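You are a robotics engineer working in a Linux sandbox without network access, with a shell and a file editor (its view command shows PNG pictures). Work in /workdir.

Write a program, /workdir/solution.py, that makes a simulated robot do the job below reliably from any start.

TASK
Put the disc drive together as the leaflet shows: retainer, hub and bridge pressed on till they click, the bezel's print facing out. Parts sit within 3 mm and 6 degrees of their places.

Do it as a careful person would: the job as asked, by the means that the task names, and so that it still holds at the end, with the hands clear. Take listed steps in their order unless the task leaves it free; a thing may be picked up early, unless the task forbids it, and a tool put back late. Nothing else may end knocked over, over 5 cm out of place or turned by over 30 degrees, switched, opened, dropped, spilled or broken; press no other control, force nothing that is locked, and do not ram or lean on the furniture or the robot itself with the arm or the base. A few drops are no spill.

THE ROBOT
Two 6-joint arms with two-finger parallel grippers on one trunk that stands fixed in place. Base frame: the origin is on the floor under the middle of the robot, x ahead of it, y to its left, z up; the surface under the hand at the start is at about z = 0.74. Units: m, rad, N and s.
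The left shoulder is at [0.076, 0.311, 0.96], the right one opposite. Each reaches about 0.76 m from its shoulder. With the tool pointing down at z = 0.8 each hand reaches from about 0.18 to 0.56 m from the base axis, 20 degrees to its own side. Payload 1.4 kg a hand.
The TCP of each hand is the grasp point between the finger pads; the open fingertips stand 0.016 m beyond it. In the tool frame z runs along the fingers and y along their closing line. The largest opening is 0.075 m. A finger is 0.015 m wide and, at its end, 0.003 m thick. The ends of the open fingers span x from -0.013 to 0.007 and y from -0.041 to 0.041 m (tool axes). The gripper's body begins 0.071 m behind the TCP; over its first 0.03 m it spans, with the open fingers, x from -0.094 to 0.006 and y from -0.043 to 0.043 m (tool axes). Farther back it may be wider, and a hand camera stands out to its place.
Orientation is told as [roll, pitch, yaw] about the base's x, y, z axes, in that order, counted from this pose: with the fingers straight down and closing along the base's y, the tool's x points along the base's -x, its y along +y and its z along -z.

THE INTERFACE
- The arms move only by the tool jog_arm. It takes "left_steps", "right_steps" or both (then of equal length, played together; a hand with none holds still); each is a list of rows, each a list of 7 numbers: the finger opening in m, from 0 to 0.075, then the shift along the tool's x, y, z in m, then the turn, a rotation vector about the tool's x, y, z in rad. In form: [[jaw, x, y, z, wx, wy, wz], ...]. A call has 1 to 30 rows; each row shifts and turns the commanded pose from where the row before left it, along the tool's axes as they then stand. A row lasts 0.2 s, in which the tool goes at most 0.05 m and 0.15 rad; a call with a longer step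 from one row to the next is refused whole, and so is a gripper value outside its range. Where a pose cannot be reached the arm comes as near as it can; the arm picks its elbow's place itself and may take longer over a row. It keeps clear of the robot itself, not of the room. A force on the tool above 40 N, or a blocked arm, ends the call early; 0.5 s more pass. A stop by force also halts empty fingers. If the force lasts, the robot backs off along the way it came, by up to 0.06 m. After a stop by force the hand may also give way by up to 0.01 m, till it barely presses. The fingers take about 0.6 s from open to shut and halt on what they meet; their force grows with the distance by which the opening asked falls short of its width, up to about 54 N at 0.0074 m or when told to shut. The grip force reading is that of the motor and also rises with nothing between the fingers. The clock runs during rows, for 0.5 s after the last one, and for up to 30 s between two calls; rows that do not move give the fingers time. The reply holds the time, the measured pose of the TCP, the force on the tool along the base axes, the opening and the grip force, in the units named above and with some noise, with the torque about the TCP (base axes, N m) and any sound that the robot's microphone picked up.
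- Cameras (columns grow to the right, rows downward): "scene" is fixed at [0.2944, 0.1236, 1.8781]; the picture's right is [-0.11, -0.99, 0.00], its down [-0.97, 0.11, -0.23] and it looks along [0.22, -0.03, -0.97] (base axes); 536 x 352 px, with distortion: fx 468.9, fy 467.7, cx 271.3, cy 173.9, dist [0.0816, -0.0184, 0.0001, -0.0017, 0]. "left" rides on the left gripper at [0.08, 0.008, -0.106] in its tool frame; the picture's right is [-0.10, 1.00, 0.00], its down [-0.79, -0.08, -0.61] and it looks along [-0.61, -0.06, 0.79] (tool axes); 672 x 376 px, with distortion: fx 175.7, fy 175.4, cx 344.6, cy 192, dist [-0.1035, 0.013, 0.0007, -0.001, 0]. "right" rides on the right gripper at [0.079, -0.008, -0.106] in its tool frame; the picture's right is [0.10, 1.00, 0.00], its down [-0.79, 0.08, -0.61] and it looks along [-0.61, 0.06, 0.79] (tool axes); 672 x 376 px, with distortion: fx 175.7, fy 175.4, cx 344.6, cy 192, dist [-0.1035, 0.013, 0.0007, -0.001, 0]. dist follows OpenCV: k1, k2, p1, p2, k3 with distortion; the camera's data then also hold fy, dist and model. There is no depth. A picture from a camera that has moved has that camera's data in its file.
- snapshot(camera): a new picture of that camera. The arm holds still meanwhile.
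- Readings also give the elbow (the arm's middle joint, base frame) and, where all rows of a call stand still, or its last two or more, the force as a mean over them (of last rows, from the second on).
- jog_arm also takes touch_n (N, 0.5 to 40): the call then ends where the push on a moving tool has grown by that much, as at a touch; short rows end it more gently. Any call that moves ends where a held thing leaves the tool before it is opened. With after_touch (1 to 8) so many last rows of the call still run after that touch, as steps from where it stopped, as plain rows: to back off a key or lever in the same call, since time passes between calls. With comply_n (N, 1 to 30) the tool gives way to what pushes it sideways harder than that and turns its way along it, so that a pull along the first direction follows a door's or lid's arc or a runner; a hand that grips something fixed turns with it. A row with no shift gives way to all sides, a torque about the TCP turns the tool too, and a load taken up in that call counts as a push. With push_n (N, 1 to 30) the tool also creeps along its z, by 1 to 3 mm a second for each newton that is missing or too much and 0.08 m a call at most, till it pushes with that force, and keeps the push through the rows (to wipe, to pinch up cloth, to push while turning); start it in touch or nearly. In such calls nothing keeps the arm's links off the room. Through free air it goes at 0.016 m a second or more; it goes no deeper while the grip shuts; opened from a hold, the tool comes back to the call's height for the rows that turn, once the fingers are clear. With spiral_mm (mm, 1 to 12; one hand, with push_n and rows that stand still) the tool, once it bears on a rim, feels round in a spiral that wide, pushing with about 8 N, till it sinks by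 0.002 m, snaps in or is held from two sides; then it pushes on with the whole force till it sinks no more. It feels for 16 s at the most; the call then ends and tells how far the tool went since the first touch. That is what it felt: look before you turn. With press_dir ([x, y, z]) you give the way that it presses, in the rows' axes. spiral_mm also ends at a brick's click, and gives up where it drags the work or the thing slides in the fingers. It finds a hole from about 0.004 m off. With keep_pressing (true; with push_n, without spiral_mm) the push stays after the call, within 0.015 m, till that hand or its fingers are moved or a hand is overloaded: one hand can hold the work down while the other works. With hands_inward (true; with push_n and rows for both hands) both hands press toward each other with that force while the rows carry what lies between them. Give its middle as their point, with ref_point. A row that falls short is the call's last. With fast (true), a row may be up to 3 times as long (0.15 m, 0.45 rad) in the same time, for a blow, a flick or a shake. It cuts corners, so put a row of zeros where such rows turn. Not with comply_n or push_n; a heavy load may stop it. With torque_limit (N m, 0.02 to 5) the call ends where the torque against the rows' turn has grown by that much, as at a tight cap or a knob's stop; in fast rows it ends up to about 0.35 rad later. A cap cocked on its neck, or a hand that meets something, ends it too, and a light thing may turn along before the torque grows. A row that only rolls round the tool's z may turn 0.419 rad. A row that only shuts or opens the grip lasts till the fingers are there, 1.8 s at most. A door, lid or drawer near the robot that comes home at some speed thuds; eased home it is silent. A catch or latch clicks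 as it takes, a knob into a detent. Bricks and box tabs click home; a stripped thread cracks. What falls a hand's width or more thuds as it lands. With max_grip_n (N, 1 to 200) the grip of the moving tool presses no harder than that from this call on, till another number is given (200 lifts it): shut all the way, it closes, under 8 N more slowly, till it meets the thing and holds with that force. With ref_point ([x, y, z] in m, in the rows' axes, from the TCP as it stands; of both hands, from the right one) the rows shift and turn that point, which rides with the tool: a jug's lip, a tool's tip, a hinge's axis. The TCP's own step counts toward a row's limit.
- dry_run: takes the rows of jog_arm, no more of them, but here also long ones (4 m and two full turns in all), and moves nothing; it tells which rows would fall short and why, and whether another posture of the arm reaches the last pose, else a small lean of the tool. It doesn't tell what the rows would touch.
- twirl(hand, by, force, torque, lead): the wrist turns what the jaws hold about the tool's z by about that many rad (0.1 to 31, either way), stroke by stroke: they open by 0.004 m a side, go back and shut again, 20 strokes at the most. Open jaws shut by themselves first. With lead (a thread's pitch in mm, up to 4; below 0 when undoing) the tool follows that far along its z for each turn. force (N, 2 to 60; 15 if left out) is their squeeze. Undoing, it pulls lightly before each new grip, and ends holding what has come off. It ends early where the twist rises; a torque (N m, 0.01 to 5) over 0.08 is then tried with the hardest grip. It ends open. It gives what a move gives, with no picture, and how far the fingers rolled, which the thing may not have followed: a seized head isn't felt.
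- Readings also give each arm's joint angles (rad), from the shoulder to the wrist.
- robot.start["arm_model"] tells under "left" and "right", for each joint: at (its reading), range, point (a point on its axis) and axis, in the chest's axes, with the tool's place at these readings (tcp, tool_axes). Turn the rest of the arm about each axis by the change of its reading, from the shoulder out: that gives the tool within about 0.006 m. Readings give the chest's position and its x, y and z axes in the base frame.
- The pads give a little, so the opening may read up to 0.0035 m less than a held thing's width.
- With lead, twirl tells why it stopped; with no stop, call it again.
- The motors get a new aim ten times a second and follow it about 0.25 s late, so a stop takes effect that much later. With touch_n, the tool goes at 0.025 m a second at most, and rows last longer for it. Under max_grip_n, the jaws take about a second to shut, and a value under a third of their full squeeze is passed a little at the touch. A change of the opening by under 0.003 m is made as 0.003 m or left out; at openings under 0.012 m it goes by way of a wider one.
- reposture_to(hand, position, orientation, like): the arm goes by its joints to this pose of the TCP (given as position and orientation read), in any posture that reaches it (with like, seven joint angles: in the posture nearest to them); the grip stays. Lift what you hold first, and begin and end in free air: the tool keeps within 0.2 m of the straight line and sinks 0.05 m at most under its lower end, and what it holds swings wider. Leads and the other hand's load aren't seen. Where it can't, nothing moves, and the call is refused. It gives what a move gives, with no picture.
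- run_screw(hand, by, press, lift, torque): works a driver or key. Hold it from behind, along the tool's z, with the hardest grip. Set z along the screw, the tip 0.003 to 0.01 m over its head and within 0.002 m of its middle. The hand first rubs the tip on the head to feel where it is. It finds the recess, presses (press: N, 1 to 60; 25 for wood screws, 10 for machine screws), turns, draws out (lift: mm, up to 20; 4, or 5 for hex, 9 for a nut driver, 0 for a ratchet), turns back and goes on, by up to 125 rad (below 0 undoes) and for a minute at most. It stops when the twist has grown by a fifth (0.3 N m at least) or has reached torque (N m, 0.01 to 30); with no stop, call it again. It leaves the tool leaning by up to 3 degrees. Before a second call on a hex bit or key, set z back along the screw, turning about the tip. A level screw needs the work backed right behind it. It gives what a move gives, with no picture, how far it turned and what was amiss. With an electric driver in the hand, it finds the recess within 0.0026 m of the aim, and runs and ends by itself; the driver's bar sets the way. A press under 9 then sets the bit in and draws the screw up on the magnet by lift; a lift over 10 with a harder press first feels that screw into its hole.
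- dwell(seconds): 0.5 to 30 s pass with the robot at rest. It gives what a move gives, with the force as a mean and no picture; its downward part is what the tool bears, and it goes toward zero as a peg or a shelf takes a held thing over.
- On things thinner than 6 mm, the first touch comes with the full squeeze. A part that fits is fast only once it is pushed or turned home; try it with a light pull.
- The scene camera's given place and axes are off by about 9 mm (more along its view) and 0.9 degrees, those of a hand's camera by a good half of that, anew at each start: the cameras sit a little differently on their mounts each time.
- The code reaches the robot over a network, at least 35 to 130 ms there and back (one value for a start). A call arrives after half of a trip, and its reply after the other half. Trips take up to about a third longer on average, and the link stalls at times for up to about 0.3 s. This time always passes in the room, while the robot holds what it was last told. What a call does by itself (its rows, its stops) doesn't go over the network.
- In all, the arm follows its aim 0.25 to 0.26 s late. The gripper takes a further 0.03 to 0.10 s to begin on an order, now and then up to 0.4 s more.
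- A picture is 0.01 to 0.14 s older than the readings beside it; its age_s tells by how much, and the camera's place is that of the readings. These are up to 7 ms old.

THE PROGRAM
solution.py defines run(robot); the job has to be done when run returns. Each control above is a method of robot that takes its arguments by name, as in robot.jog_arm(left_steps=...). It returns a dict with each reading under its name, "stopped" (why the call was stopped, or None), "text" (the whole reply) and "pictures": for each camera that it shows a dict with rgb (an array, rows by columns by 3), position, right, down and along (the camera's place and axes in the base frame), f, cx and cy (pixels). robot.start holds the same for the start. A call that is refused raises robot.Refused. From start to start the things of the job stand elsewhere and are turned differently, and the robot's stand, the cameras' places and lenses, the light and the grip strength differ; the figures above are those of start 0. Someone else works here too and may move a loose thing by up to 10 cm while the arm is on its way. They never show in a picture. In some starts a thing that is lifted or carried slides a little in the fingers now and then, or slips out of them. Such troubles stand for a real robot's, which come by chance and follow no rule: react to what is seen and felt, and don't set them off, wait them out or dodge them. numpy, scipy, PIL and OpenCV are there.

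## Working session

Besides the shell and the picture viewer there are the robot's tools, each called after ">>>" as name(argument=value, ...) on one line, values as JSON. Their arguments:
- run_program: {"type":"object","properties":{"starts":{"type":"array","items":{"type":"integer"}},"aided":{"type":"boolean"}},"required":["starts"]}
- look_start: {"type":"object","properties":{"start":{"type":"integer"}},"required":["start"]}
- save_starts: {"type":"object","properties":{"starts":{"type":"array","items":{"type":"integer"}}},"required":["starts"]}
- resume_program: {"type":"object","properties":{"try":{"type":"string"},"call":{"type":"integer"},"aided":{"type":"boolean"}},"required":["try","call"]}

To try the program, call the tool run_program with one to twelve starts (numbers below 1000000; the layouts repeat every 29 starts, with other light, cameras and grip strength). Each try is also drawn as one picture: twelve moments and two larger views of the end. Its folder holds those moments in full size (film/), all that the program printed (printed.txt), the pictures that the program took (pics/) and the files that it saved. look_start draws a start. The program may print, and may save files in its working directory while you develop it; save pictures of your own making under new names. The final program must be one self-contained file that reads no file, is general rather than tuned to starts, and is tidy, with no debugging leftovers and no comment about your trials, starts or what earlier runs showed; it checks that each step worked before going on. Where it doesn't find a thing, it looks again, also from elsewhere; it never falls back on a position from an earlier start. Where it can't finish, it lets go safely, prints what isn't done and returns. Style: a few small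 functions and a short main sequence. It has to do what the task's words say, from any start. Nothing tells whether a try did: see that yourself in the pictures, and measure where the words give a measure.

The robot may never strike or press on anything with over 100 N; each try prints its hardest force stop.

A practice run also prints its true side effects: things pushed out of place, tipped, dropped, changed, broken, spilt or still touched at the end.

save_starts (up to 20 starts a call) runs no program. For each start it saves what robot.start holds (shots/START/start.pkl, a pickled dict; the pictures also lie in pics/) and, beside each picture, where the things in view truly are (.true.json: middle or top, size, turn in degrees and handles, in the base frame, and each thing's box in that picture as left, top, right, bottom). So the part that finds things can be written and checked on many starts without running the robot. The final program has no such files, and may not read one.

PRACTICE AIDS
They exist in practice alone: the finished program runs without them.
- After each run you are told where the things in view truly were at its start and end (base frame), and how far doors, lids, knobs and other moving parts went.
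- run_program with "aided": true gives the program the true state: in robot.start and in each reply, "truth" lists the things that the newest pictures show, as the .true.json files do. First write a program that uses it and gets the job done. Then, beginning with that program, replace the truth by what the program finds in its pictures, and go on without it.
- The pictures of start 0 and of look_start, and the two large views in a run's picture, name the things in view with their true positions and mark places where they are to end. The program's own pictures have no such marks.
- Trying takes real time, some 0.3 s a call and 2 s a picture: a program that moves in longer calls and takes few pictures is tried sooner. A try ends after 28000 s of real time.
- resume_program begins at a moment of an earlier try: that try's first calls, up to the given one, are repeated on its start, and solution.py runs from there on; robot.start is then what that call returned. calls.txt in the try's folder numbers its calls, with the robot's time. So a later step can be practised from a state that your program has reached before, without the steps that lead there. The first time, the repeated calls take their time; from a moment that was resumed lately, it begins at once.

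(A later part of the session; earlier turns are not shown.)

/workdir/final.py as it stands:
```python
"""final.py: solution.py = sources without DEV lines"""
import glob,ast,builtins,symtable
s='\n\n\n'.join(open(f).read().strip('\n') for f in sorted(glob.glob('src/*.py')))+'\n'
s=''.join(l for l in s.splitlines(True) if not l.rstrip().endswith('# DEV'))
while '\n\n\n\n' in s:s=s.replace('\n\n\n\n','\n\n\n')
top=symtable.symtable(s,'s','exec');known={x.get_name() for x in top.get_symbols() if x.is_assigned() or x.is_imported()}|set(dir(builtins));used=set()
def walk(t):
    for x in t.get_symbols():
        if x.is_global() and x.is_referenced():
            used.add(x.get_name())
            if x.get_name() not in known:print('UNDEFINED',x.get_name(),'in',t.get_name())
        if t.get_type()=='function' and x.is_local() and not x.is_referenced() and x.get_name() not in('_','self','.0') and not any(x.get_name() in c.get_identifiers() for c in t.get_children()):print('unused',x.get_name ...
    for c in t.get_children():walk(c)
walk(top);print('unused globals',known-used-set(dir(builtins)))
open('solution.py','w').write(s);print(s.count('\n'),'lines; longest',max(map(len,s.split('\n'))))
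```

```bash
cd /workdir && python3 final.py && wc -l solution.py && grep -n "open(\|pickle\|np.load\|truth\|DEV\|imwrite" solution.py | head
```

```text
unused ok in outline
unused x in lathe
unused y in lathe
unused k in deck_shape
unused y0 in gripper_shape
unused y1 in gripper_shape
unused z in gripper_shape
unused still in glide
unused least in patches
unused things in __init__
unused taken in __init__
unused quality in __init__
unused but in scene
unused expect in track
unused relief in seating_costs
unused floor in seating_costs
unused opening in seating_costs
unused relief in best_place
unused places in plan_shift
unused costs in plan_shift
unused relief in plan_shift
unused hand in in_the_way
unused aim in sink
unused things in candidates
unused guess in claim_places
unused own in present
unused globals {'run'}
1566 lines; longest 125
1566 solution.py
```

```bash
cd /workdir && sed -n 1,520p solution.py
```

```text
"""Assemble the disc drive with two arms, guided by the hand cameras."""
import contextlib
import functools
import itertools
import re
from dataclasses import dataclass, replace

import cv2
import numpy as np
from scipy.spatial import ConvexHull
from scipy.spatial.transform import Rotation

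MM = 1e-3
TABLE = 0.7405
norm = np.linalg.norm


# ---------------------------------------------------------------- poses (4 x 4 matrices)

def turn(v):
    return cv2.Rodrigues(np.array(v, float))[0]


def pose(p=(0, 0, 0), R=None):
    T = np.eye(4)
    T[:3, 3] = p
    if R is not None:
        T[:3, :3] = R
    return T


def inv(T):
    return pose(-T[:3, :3].T @ T[:3, 3], T[:3, :3].T)


def apply(T, points):
    return np.asarray(points, float) @ T[:3, :3].T + T[:3, 3]


def unit(v):
    return v / (norm(v, axis=-1, keepdims=True) + 1e-12)


def step(x):
    return pose(x[:3], turn(x[3:]))


def unstep(T):
    return np.r_[T[:3, 3], Rotation.from_matrix(T[:3, :3]).as_rotvec()]


def flat(x, y, z, yaw=0.0):
    return pose((x, y, z), turn((0, 0, yaw)))


def up(height):
    return pose((0, 0, height))


def yaw_of(T):
    return np.arctan2(T[1, 0], T[0, 0])


def adjoint(T):
    """Turns a small step in the axes of T into one in the outer axes."""
    A = np.zeros((6, 6))
    A[:3, :3] = A[3:, 3:] = T[:3, :3]
    A[:3, 3:] = np.cross(T[:3, 3], T[:3, :3].T).T
    return A


def spread(xy, z, tilt, yaw):
    return np.diag([xy * MM, xy * MM, z * MM, tilt, tilt, yaw])


# ---------------------------------------------------------------- fitting solid models to pictures

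class Shape:
    """A union of coloured convex solids (corners in mm) with sample points on their edges and faces."""

    def __init__(self, *solids):
        self.solids, self.hulls, edges, faces = [], [], [], []
        for corners, colour in solids:
            v = np.array(corners, float) * MM
            hull, middle = ConvexHull(v), v.mean(0)
            planes = np.unique(hull.equations.round(7), axis=0)
            self.solids.append((planes, middle, norm(v - middle, axis=1).max(), np.array(colour) / 255))
            self.hulls.append(v)
            faces.extend(v[hull.simplices])
            for f, g in ((f, g) for f, near in enumerate(hull.neighbors) for g in near if f < g):
                n1, n2 = hull.equations[[f, g], :3]
                if n1 @ n2 < 0.9999:
                    a, b = v[np.intersect1d(hull.simplices[f], hull.simplices[g])]
                    n = int(np.ceil(norm(b - a) / (2 * MM)))
                    edges += [(a + (b - a) * (t + 0.5) / n, (b - a) / n, n1, n2) for t in range(n)]
        self.points, self.along, self.n1, self.n2 = np.array(edges).transpose(1, 0, 2)
        self.corners, faces, rng = np.vstack(self.hulls), np.array(faces), np.random.default_rng(0)
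        area = norm(np.cross(faces[:, 1] - faces[:, 0], faces[:, 2] - faces[:, 0]), axis=1)
        self.skin = np.einsum('nk,nkj->nj', rng.dirichlet(np.ones(3), 4000), rng.choice(faces, 4000, p=area / area.sum()))

    def cast(self, eye, rays, depth, colour):
        for planes, middle, radius, paint in self.solids:
            to = middle - eye
            t = rays @ to
            i = np.flatnonzero((to @ to - t * t < radius ** 2) & (t - radius < depth))
            if len(i):
                slope = rays[i] @ planes[:, :3].T + 1e-12
                t = -(planes[:, :3] @ eye + planes[:, 3]) / slope
                enter = np.where(slope < 0, t, -1)
                face, near = enter.argmax(1), enter.max(1)
                hit = (near > 0) & (near < np.where(slope > 0, t, 9).min(1)) & (near < depth[i])
                depth[i[hit]] = near[hit]
                colour[i[hit]] = paint * (0.5 + 0.5 * np.maximum(planes[face[hit], 2:3], 0))


def cast(scene, rays):
    """Depth and colour (nan for none) that rays meet in a list of (shape, pose in the camera)."""
    depth, colour = np.full(len(rays), 9.0), np.full((len(rays), 3), np.nan)
    for shape, T in scene:
        shape.cast(inv(T)[:3, 3], rays @ T[:3, :3], depth, colour)
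    return depth, colour


def likeness(seen, colour, hue=0.2):
    d = np.nan_to_num(np.log((seen + 0.1) / (colour + 0.1)))
    return np.exp(-0.5 * ((d.mean(-1) / 0.6) ** 2 + d.var(-1) / hue ** 2))


class View:
    """One picture. The poses that its methods take are in the camera's axes."""

    def __init__(self, picture, gain=1.0):
        self.rgb = picture['rgb']
        self.img = cv2.GaussianBlur(np.float32(self.rgb * gain / 255), (0, 0), 0.5)
        self.focal = np.array([picture['f'], picture['fy']])
        self.centre = np.array([picture['cx'], picture['cy']])
        self.dist = picture['dist']
        self.pose, self.hand = np.eye(4), []

    def pixels(self, Q):
        z = np.maximum(Q[..., 2], 1e-3)
        x, y = Q[..., 0] / z, Q[..., 1] / z
        r = np.minimum(x * x + y * y, 20)
        k1, k2, p1, p2 = self.dist[:4]
        g = 1 + k1 * r + k2 * r * r
        return np.stack([x * g + 2 * p1 * x * y + p2 * (r + 2 * x * x),
                         y * g + 2 * p2 * x * y + p1 * (r + 2 * y * y)], -1) * self.focal + self.centre

    def sees(self, Q, margin=2):
        uv = self.pixels(Q)
        inside = ((uv > margin) & (uv < np.array(self.rgb.shape[1::-1]) - 1 - margin)).all(-1)
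        return inside & (Q[..., 2] > 0.25 * norm(Q, axis=-1))

    def sample(self, uv):
        return cv2.remap(self.img, uv.astype(np.float32), None, cv2.INTER_CUBIC, borderMode=cv2.BORDER_REPLICATE)

    def colours(self, Q, others):
        """The picture's colours at an array of points, and whether each is in sight."""
        sight = self.sees(Q)
        sight[sight] = cast(others, unit(Q[sight]))[0] > norm(Q[sight], axis=1) - 0.3 * MM
        return np.maximum(self.sample(self.pixels(Q)), 0), sight

    def among(self, things):
        """The hand and some things of the base frame, in the camera's axes."""
        return self.hand + [(shape, inv(self.pose) @ T) for shape, T in things]

    def outline(self, shape, T, others):
        """The visible edge points: place, pixel, normal, length and the colours on either side."""
        look = shape.points - inv(T)[:3, 3]
        a, b = (look * shape.n1).sum(1) < 0, (look * shape.n2).sum(1) < 0
        i = np.flatnonzero((a != b) | (a & ((shape.n1 * shape.n2).sum(1) < 0.75)))
        i = i[self.sees(apply(T, shape.points[i]))]
        Q, t = apply(T, shape.points[i]), shape.along[i] @ T[:3, :3].T
        uv, d = self.pixels(Q), self.pixels(Q + t / 2) - self.pixels(Q - t / 2)
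        n, aside = unit(d[:, ::-1] * [1, -1]), unit(np.cross(Q, t)) * 1e-4
        aside *= (0.7 / (((self.pixels(Q + aside) - uv) * n).sum(1) + 1e-9))[:, None]
        depth, colour = cast([(shape, T), *others], unit(np.r_[Q, Q - aside, Q + aside]))
        _, lo, hi = colour.reshape(3, -1, 3)
        ok = (depth[:len(Q)] > norm(Q, axis=1) - 0.3 * MM) & ~(norm(hi - lo, axis=1) < 0.08)
        ok &= np.isfinite(lo[:, 0]) | np.isfinite(hi[:, 0])
        return [v[ok] for v in (shape.points[i], uv, n, np.minimum(norm(d, axis=1), 3), lo, hi)]

    def edges_near(self, uv, n, lo, hi, reach):
        """Offsets and strengths of the picture's edges along each normal."""
        at = uv[:, None] + np.arange(-reach - 2.5, reach + 2.6, 0.5)[:, None] * n[:, None]
        along = n[:, None, ::-1] * [0.7, -0.7]
        seen = np.maximum(self.sample(at + along) + self.sample(at - along), 0) / 2
        lo, hi = lo[:, None], hi[:, None]
        slope = (seen[:, 6:-4] - seen[:, 4:-6]) / np.sqrt(cv2.blur(seen.mean(2), (41, 1))[:, 5:-5, None] + 0.03)
        before, after = np.where(np.isnan(lo), seen[:, :-10], lo), np.where(np.isnan(hi), seen[:, 10:], hi)
        sure = np.isfinite(hi + lo)[..., 0] | (norm(after - before, axis=2) > 0.35)
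        hue = unit(after + 0.03) - unit(before + 0.03)
        g = np.where(sure, (slope * unit(after - before)).sum(2), norm(slope, axis=2))
        g = np.where(norm(hue, axis=2) > 0.3, np.minimum(norm(slope, axis=2), 4 * (slope * unit(hue)).sum(2)), g)
        g = np.maximum(g, 0)
        like = 0.3 + 0.7 * likeness(seen[:, 3:-9], lo) * likeness(seen[:, 9:-3], hi)
        a, b, c = g[:, :-2], g[:, 1:-1], g[:, 2:]
        offset = np.arange(0.5 - reach, reach - 0.4, 0.5) + np.clip((c - a) / np.maximum(2 * b - a - c, 1e-6), -1, 1) / 4
        return offset, ((b > a) & (b >= c)) * like * b * b / (b * b + 0.05 ** 2)

    def fit(self, shape, T0, B, others, reach, x):
        """Pose, quality (0 to 1) and covariance of a shape near T0; B is its spread in its own axes."""
        for R in (reach, max(3, reach // 3), 3, 3)[reach <= 3:]:
            T = T0 @ step(B @ x)
            P, uv, n, w, lo, hi = self.outline(shape, T, others)
            if len(P) < 8:
                return T0, 0.0, B @ B.T
            offset, strength = self.edges_near(uv, n, lo, hi, R)
            g = np.stack([((self.pixels(apply(T, P + 1e-5 * e)) - uv) * n).sum(1) * 1e5 for e in np.eye(3)], 1)
            J, rows = np.c_[g, np.cross(P, g)] @ B, np.arange(len(P))
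            dx = best_shift(J, strength, w, x, R) if R > 3 else 0 * x
            for sigma in (1.3, 1, 0.8, 0.6, 0.6):
                like = strength * np.exp(-0.5 * ((offset - (J @ dx)[:, None]) / sigma) ** 2)
                best = rows, like.argmax(1)
                W = w * like[best] / (like.sum(1) + 0.15) * strength[best]
                H = J.T @ (J * W[:, None]) + np.eye(len(x))
                dx = np.linalg.solve(H, J.T @ (W * offset[best]) - x)
            x = x + dx
        return T0 @ step(B @ x), np.average(like[best], weights=w * rarity(n, w)), B @ np.linalg.solve(H, B.T)


def rarity(normals, lengths):
    """Weights that let the short ends of a long part count as well."""
    scatter = normals.T @ (normals * lengths[:, None]) / lengths.sum() + 0.05 * np.eye(2)
    return (normals @ np.linalg.inv(scatter) * normals).sum(1)


def best_shift(J, strength, w, x, reach):
    """Random search, coarse to fine, for the step that lays most edge points on edges."""
    rng = np.random.default_rng(0)
    some = rng.permutation(len(J))[:400]
    J, rows, dx = J[some], np.arange(len(some)), 0 * x
    C = np.linalg.inv(np.eye(len(x)) + J.T @ J / len(J) / (reach / 2.5) ** 2)
    for blur in np.geomspace(reach / 5, 0.7, 4):
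        table = cv2.GaussianBlur(strength[some], (0, 1), 2 * blur, borderType=cv2.BORDER_CONSTANT) * 5 * blur
        table = np.minimum(table, 1) * w[some, None] / w[some].sum()
        table[:, [0, -1]] = 0
        X = np.vstack([dx, dx + rng.standard_normal((1200, len(x))) @ np.linalg.cholesky(C).T])
        column = np.clip((2 * (X @ J.T + reach) - 0.5).astype(int), 0, table.shape[1] - 1)
        best = X[np.argsort(0.003 * ((x + X) ** 2).sum(1) - table[rows, column].sum(1))[:30]]
        dx = best[:3].mean(0) if blur > 0.8 else best[0]
        C = (best - dx).T @ (best - dx) / 30 + 0.05 * C
    return dx


def locate(view, shape, guess, B, others=(), tries=1, good=0.55):
    """Fit a shape near a guess; all poses are in the base frame here."""
    T0, others = inv(view.pose) @ guess, view.among(others)
    P = shape.points[::7]
    P = P[view.sees(apply(T0, P), -30)]
    if len(P) == 0:
        return guess, 0.0, B @ B.T
    moves = [view.pixels(apply(T0 @ step(b), P)) - view.pixels(apply(T0, P)) for b in B.T]
    reach = int(np.clip(2 * np.median(np.sqrt(np.square(moves).sum((0, 2)))), 3, 28))
    rng, best = np.random.default_rng(1), None
    for attempt in range(tries):
        found = view.fit(shape, T0, B, others, reach, rng.standard_normal(B.shape[1]) * (attempt > 0))
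        if best is None or found[1] > best[1]:
            best = found
        if best[1] > good:
            break
    return view.pose @ best[0], best[1], best[2]


def resemblance(view, shape, T, things):
    """How well the picture has a shape's colours at a pose, and how well it shows that pose."""
    scene = view.among([(shape, T), *things])
    Q = apply(inv(view.pose) @ T, shape.skin)
    seen, sight = view.colours(Q[None], scene)
    if sight.mean() < 0.08:
        return 0.0, 0.0
    rays = unit(Q[sight[0]])
    aside = unit(np.cross(rays, np.random.default_rng(0).standard_normal(rays.shape))) * 1.3 / view.focal[0]
    paint, left, right = (cast(scene, unit(rays + k * aside))[1] for k in (0, -1, 1))
    inner = 1 - np.tanh(np.nan_to_num(norm(unit(left) - unit(right), axis=1), nan=1) * 3)
    like = np.average(likeness(seen[sight], paint, 0.12), weights=inner)
    return like, np.sqrt(sight.mean()) * (0.3 / max(norm(Q.mean(0)), 0.22)) ** 2


def examine(view, shape, guess, B, others, tries=1):
    """Fit a shape near a guess, and score the fit by its edges and its colours."""
    T, quality, _ = locate(view, shape, guess, B, others, tries)
    return T, quality * resemblance(view, shape, T, others)[0]


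def on_hole(view, T, height):
    """Shift a pose sideways so that the hole in the part's top lies on the dark spot in the picture."""
    if not height:
        return T
    y, x = np.mgrid[-30:31, -30:31] / 5
    seen = view.sample(view.pixels(apply(inv(view.pose) @ T, np.dstack([x, y, 0 * x + height]) * MM))).sum(2)
    r = np.hypot(x, y)[10:-10, 10:-10]
    spot, ring = np.clip(2.4 - r, 0, 1), (r > 2.4) & (r < 4)
    darkness = cv2.matchTemplate(seen, np.float32(spot / spot.sum() - ring / ring.sum()), cv2.TM_CCORR)
    at = np.array(cv2.minMaxLoc(darkness)[2]) / 5 - 2
    return T @ pose((*at * MM, 0)) if norm(at) < 1.9 else T


# ---------------------------------------------------------------- models of the parts and the gripper (mm)

BLACK, DARK, HOLE, ANY = (55, 52, 54), (45, 45, 45), (20, 20, 20), (np.nan,) * 3
STEEL, TIN, BRASS, MOTOR = (110, 110, 110), (125, 126, 128), (170, 145, 75), (130, 127, 108)
WHITE, SILVER, GREY, SLATE = (195, 195, 193), (160, 163, 163), (120, 124, 132), (78, 80, 84)
ORANGE, BLUE, RED, YELLOW = (178, 103, 45), (48, 100, 165), (168, 58, 52), (187, 156, 56)


def box(x0, x1, y0, y1, z0, z1, colour):
    return list(itertools.product((x0, x1), (y0, y1), (z0, z1))), colour


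def lathe(x, y, rings, colour):
    angles = np.linspace(0, 2 * np.pi, 12 if rings[0][0] < 4 else 28, endpoint=False)
    return [(x + r * np.cos(a), y + r * np.sin(a), z) for a in angles for r, z in rings], colour


def drum(x, y, z0, z1, r, colour):
    return lathe(x, y, [(r, z0), (r, z1)], colour)


def spot(x, y, z, r, colour):
    return drum(x, y, z - 0.5, z + 0.05, r, colour)


def pin(x, y, z0, z1):
    return lathe(x, y, [(1.5, z0), (1.5, z1 - 1.2), (0.6, z1)], STEEL)


def frame_shape():
    solids = [box(-74.5, 74.5, -106.6, 106.6, 0, 3.8, BLACK), box(-74.5, 74.5, 103.3, 106.6, 3.8, 21, BLACK),
              drum(-58.4, -56, 3.8, 10.2, 4.5, BRASS), box(43, 62.7, -70.8, -41, 3.8, 5, (45, 85, 50)),
              box(49.6, 56.8, -62.5, -49.2, 5, 9.7, WHITE)]
    for k in (-1, 1):
        solids += [box(71 * k, 74.5 * k, -106.6, 106.6, 3.8, 21, BLACK),
                   box(62 * k, 74.5 * k, -7.8, 19.4, 3.8, 45.8, BLACK),
                   box(58 * k, 71 * k, -106.6, -102.6, 3.8, 21, BLACK),
                   box(58 * k, 71 * k, -91.1, -87.1, 3.8, 21, BLACK),
                   pin(68 * k, 6, 45.8, 54), pin(40 * k, -10, 3.8, 22), pin(40 * k, 80, 3.8, 22)]
    for x, boss, tip in ((-36, 5, 20), (-10, 9.8, 25), (19, 14.5, 36)):
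        solids += [drum(x, -56, 3.8, boss, 5, BLACK), pin(x, -56, boss, tip)]
    return Shape(*solids)


def deck_shape():
    solids = [box(-50, 50, -55, 55, 0, 2.6, TIN), drum(0, -29, 2.6, 14, 12, MOTOR), pin(0, -29, 14, 22),
              box(-15.5, 15.5, 2, 33.5, 2.6, 16.4, SLATE), box(-8, 8, 9.3, 25.3, 16.4, 17.4, BLACK),
              spot(0, 17.3, 17.4, 3, BLUE), box(-8, 8, 33.5, 51, 2.6, 2.9, (170, 105, 45)),
              ([(35 + x, z, 7 + y) for x, y, z in drum(0, 0, 5, 27, 5, None)[0]], MOTOR)]
    for k in (-1, 1):
        solids += [spot(40 * k, y, 2.6, 2.8, ANY) for y in (-45, 45)]
        solids += [box(16.9 * k, 22.1 * k, y - 2.6, y + 2.6, 2.6, 10, (35, 35, 35)) for y in (-8.9, 50.2)]
    return Shape(*solids)


def gear_shape(radius, colour):
    return Shape(drum(0, 0, 0, 4, radius, colour), drum(0, 0, 4, 14, 7.2, colour), spot(0, 0, 14, 2.2, HOLE))


def damper_shape(colour):
    return Shape(lathe(0, 0, [(6, 0), (7, 1.2), (7, 9.5), (6, 10.7)], colour), spot(0, 0, 10.7, 2.2, HOLE))


@functools.cache
def gripper_shape(opening, mirror):
    """The fingers and their rail in the tool's axes."""
    half, solids = opening / MM / 2, []
    for k in (-1, 1):
        root = (5.02, -94, 3.91, 23.98, -68.01) if k == mirror else (5.75, -94, 3.91, 25.27, -61.13)
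        cuts = [(5.32, -6.86, 0.17, 2.92, 15.5), (4.31, -24.29, 0.12, 7.6, -8.08),
                (6.03, -67.14, 3.85, 23.39, -50.97), root]
        rings = [[(x - 0.49 * k * mirror, k * (y + half), z + 0.61 * k * mirror) for x in (x0, x1) for y in (y0, y1)]
                 for x0, x1, y0, y1, z in cuts]
        solids += [(a + b, DARK) for a, b in zip(rings, rings[1:])]
    return Shape(*solids, box(-27, 5, mirror * (half - 35), mirror * (half + 5), -68, -63.2, DARK),
                 box(-21.7, 4.3, mirror * (half - 35), mirror * (half - 5), -79, -68, DARK),
                 box(-14.9, -2.9, -mirror * 37.9, mirror * 42, -80.7, -69.7, DARK))


@functools.cache
def hand_points(opening, mirror):
    """Points that have to stay in free air: on the hand and on its camera's line of sight."""
    fingers, sight = gripper_shape(opening, mirror), np.linspace((14, 0, -4), (75, 0, -95), 12) * MM
    ends = fingers.points[fingers.points[:, 2] > -0.04]
    return np.vstack([np.unique(fingers.corners, axis=0), ends[::3], fingers.points[::25], PALM.points[::12],
                      CAMERA.points[::6], sight])


FRAME, DECK = frame_shape(), deck_shape()
RETAINER = Shape(lathe(0, 0, [(6.3, 0), (7, 10), (6, 11)], RED))
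HUB = Shape(drum(0, 0, 0, 9, 14, (68, 68, 68)), lathe(0, 0, [(7.5, 9), (5, 13)], BRASS))
CLAMP = Shape(drum(0, 0, 8, 16.5, 15.8, WHITE), drum(0, 0, 0, 8, 9, (120, 120, 115)), spot(0, 0, 16.5, 9, ANY))
BRIDGE = Shape(box(-75, 75, -19, 19, 0, 7.5, SLATE), spot(0, 0, 7.5, 11, ANY),
               spot(-68, 0, 7.5, 2.3, HOLE), spot(68, 0, 7.5, 2.3, HOLE))
BEZEL = Shape((box(-70, 70, -5, 5, 1.5, 26.5, ANY)[0] + box(-70, 70, -4.2, 4.2, 0, 28, ANY)[0], SILVER),
              box(41, 55, -5.1, -4, 8.5, 13.5, (80, 150, 230)))
LYING = pose((0, 14 * MM, 5 * MM), turn((np.pi / 2, 0, 0)))
TOPPLED = Shape(box(-70, 70, -12.5, 12.5, 0, 10, SILVER))  # the bezel lying flat, less its chamfers
PALM = Shape(box(-85, -16, -46, 46, -100, -73, DARK), box(-16, -8, -46, 46, -100, -86, DARK),
             drum(-44, 0, -170, -93, 31, DARK))
CAMERA = Shape(box(64, 100, -22, 22, -130, -92, DARK), box(-15, 64, -10, 10, -135, -105, DARK))


ROUND, ACROSS, ALONG = tuple(np.arange(24) * np.pi / 12), (0, np.pi), (np.pi / 2, -np.pi / 2)
ASKEW = np.add.outer(ACROSS, (0, -0.45, 0.45)).ravel()


@dataclass
class Hold:
    point: tuple                 # where the fingertips go (mm)
    width: float                 # what lies between them (mm)
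    yaws: tuple = ROUND
    rests: bool = True           # whether the fingertips rest on something there
    leans: tuple = (0,)          # how far the closing line may slope
    gape: float = 16             # how much wider the fingers open (mm)


@dataclass(eq=False)
class Part:
    name: str
    shape: Shape
    seat: tuple                  # its place in the frame (mm)
    depth: float                 # how far it slides down there (mm)
    holds: list                  # the first is the one for seating it
    turns: int = 0               # in how many yaws it fits; 0 for a round part
    clicks: bool = False
    hole: float = 0              # the height of the dark hole in its top (mm)
    pose: np.ndarray = None      # where it was last seen
    gripped: np.ndarray = None   # its pose in the tool's axes as it was felt
    in_hand: np.ndarray = None   # its pose in the tool's axes while it is held
    in_frame: np.ndarray = None  # its pose in the frame's axes once it is mounted

    @property
    def radius(self):
        return norm(self.shape.corners[:, :2], axis=1).max()

    def spread(self, xy, z, tilt, yaw):
        return spread(xy, z, tilt, yaw if self.turns else 1e-4)


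STANCES = {BEZEL: [Hold((x, 0, 0), 10, ACROSS, leans=np.arange(-8, 9) / 10, gape=40) for x in (0, -45, 45)],
           TOPPLED: [Hold((x, 0, 0), 28, ASKEW, gape=22) for x in (-50, 50)]}


def frame_part():
    return Part('frame', FRAME, (0, 0, 0), 0, [Hold((x, 6, 27), 12.5, ALONG, False) for x in (-68.3, 68.3)]
                + [Hold((x, 6, 25), 27, ACROSS, False) for x in (-68.3, 68.3)], 1)


def leaflet():
    """The parts in the order of the leaflet's steps."""
    small, pinion = [Hold((0, 0, 0), 14)], [Hold((0, 0, 4), 14)]
    deck = [Hold((0, 17.7, 2.6), 30, ACROSS), Hold((0, -29, 2.6), 24)]
    bridge = [Hold((x, 0, 0), 38, ACROSS) for x in (0, -45, 45)] + [Hold((x, 0, 0), 65, ALONG) for x in (-43, 43)]
    blue, orange = damper_shape(BLUE), damper_shape(ORANGE)
    return [Part('blue damper', blue, (-40, 80, 4), 18, small, hole=10.7),
            Part('blue damper', blue, (40, 80, 4), 18, small, hole=10.7),
            Part('orange damper', orange, (-40, -10, 4), 18, small, hole=10.7),
            Part('orange damper', orange, (40, -10, 4), 18, small, hole=10.7),
            Part('white gear', gear_shape(17, WHITE), (-36, -56, 5), 15, pinion, hole=14),
            Part('yellow gear', gear_shape(19, YELLOW), (-10, -56, 10), 15, pinion, hole=14),
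            Part('grey gear', gear_shape(22, GREY), (19, -56, 15), 21, pinion, hole=14),
            Part('retainer', RETAINER, (19, -56, 29), 7, small, clicks=True),
            Part('deck', DECK, (0, 35, 15), 7, deck, 1),
            Part('hub', HUB, (0, 6, 29), 8, [Hold((0, 0, 0), 28)], clicks=True),
            Part('bridge', BRIDGE, (0, 6, 46), 8, bridge, 2, clicks=True),
            Part('clamp', CLAMP, (0, 6, 46), 8, [Hold((0, 0, 9), 32, rests=False)]),
            Part('bezel', BEZEL, (0, -97, 4), 17, STANCES[BEZEL], 1)]


# ---------------------------------------------------------------- one arm

JOINTS = [0, 1, 3, 4, 5, 6]
SHOULDER, ELBOW = 1, 2
DOWN = np.diag([-1.0, 1, -1])
TIP = np.array([-0.5, 0, 15.5]) * MM
WIDE = 0.075
STIFFNESS = np.array([80, 80, 80, 10, 10, 10])
LEAST_STEP = np.array([5, 7, 12, 0.8, 0.8, 1.5]) * 1e-3
# Why joints rest off their aim: friction, friction for each metre of lever, the same two for sag, an offset of the tool
DRAG = np.array([[10, 11, 16, 17, 15, 15], [0, 42, 13, 23, 0, 0], [0, 4, 0, -4, 0, 0], [0, -20, 0, 0, 0, 0], [0] * 6]) * 1e-3
DRAG_DOUBT, DRAG_DRIFT = np.repeat([[2, 0, 4, 0, 2], [0.3, 0, 0.4, 0, 0.2]], 6, axis=1) * 1e-3


class Trouble(Exception):
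    """A step did not work out."""


class Arm:
    """Kinematics and joint moves. self.error holds the joint offsets and the shift of the arm's foot."""

    def __init__(self, robot, side, start):
        model, chest = start['arm_model'][side], np.array(start['chest position'])
        self.robot, self.side, self.mirror = robot, side, 1 if side == 'left' else -1
        self.zero, self.limits = np.array(model['at'])[JOINTS], np.array(model['range'])[JOINTS] + [0.05, -0.05]
        self.limits[ELBOW, 0] = 0.54
        self.pivots, self.axes = np.array(model['point'])[JOINTS] + chest, unit(np.array(model['axis'])[JOINTS])
        self.home = pose(model['tcp'] + chest, Rotation.from_matrix(np.transpose(model['tool_axes'])).as_matrix())
        square = np.array([0, 0, 1, 1, 1, 0]) * np.pi / 2
        self.home, self.axes, self.pivots = self.chain(square)
        self.zero, self.error, self.slack, self.held = square, np.zeros(12), np.eye(4), None
        self.drag, self.drag_cov = DRAG.ravel(), np.diag(DRAG_DOUBT ** 2)
        self.read(start)
        self.aim, self.jaw, self.clicks, self.gain = self.q, WIDE, 0, 1.0
        self.usual = self.inverse(pose((0.4, 0.15 * self.mirror, 0.85), DOWN))

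    def read(self, reply):
        self.q = np.array(reply[self.side + '_joint angles'])[JOINTS]
        self.width = reply[self.side + '_grip_width']

    def listen(self, reply):
        self.clicks += len(re.findall('snap\\b|click', reply['text']))
        return reply

    def chain(self, q):
        T, axes, pivots = np.eye(4), [], []
        for axis, pivot, angle in zip(self.axes, self.pivots, q - self.zero):
            axes.append(T[:3, :3] @ axis)
            pivots.append(apply(T, pivot))
            R = turn(axis * angle)
            T = T @ pose(pivot - R @ pivot, R)
        return T @ self.home, np.array(axes), np.array(pivots)
```

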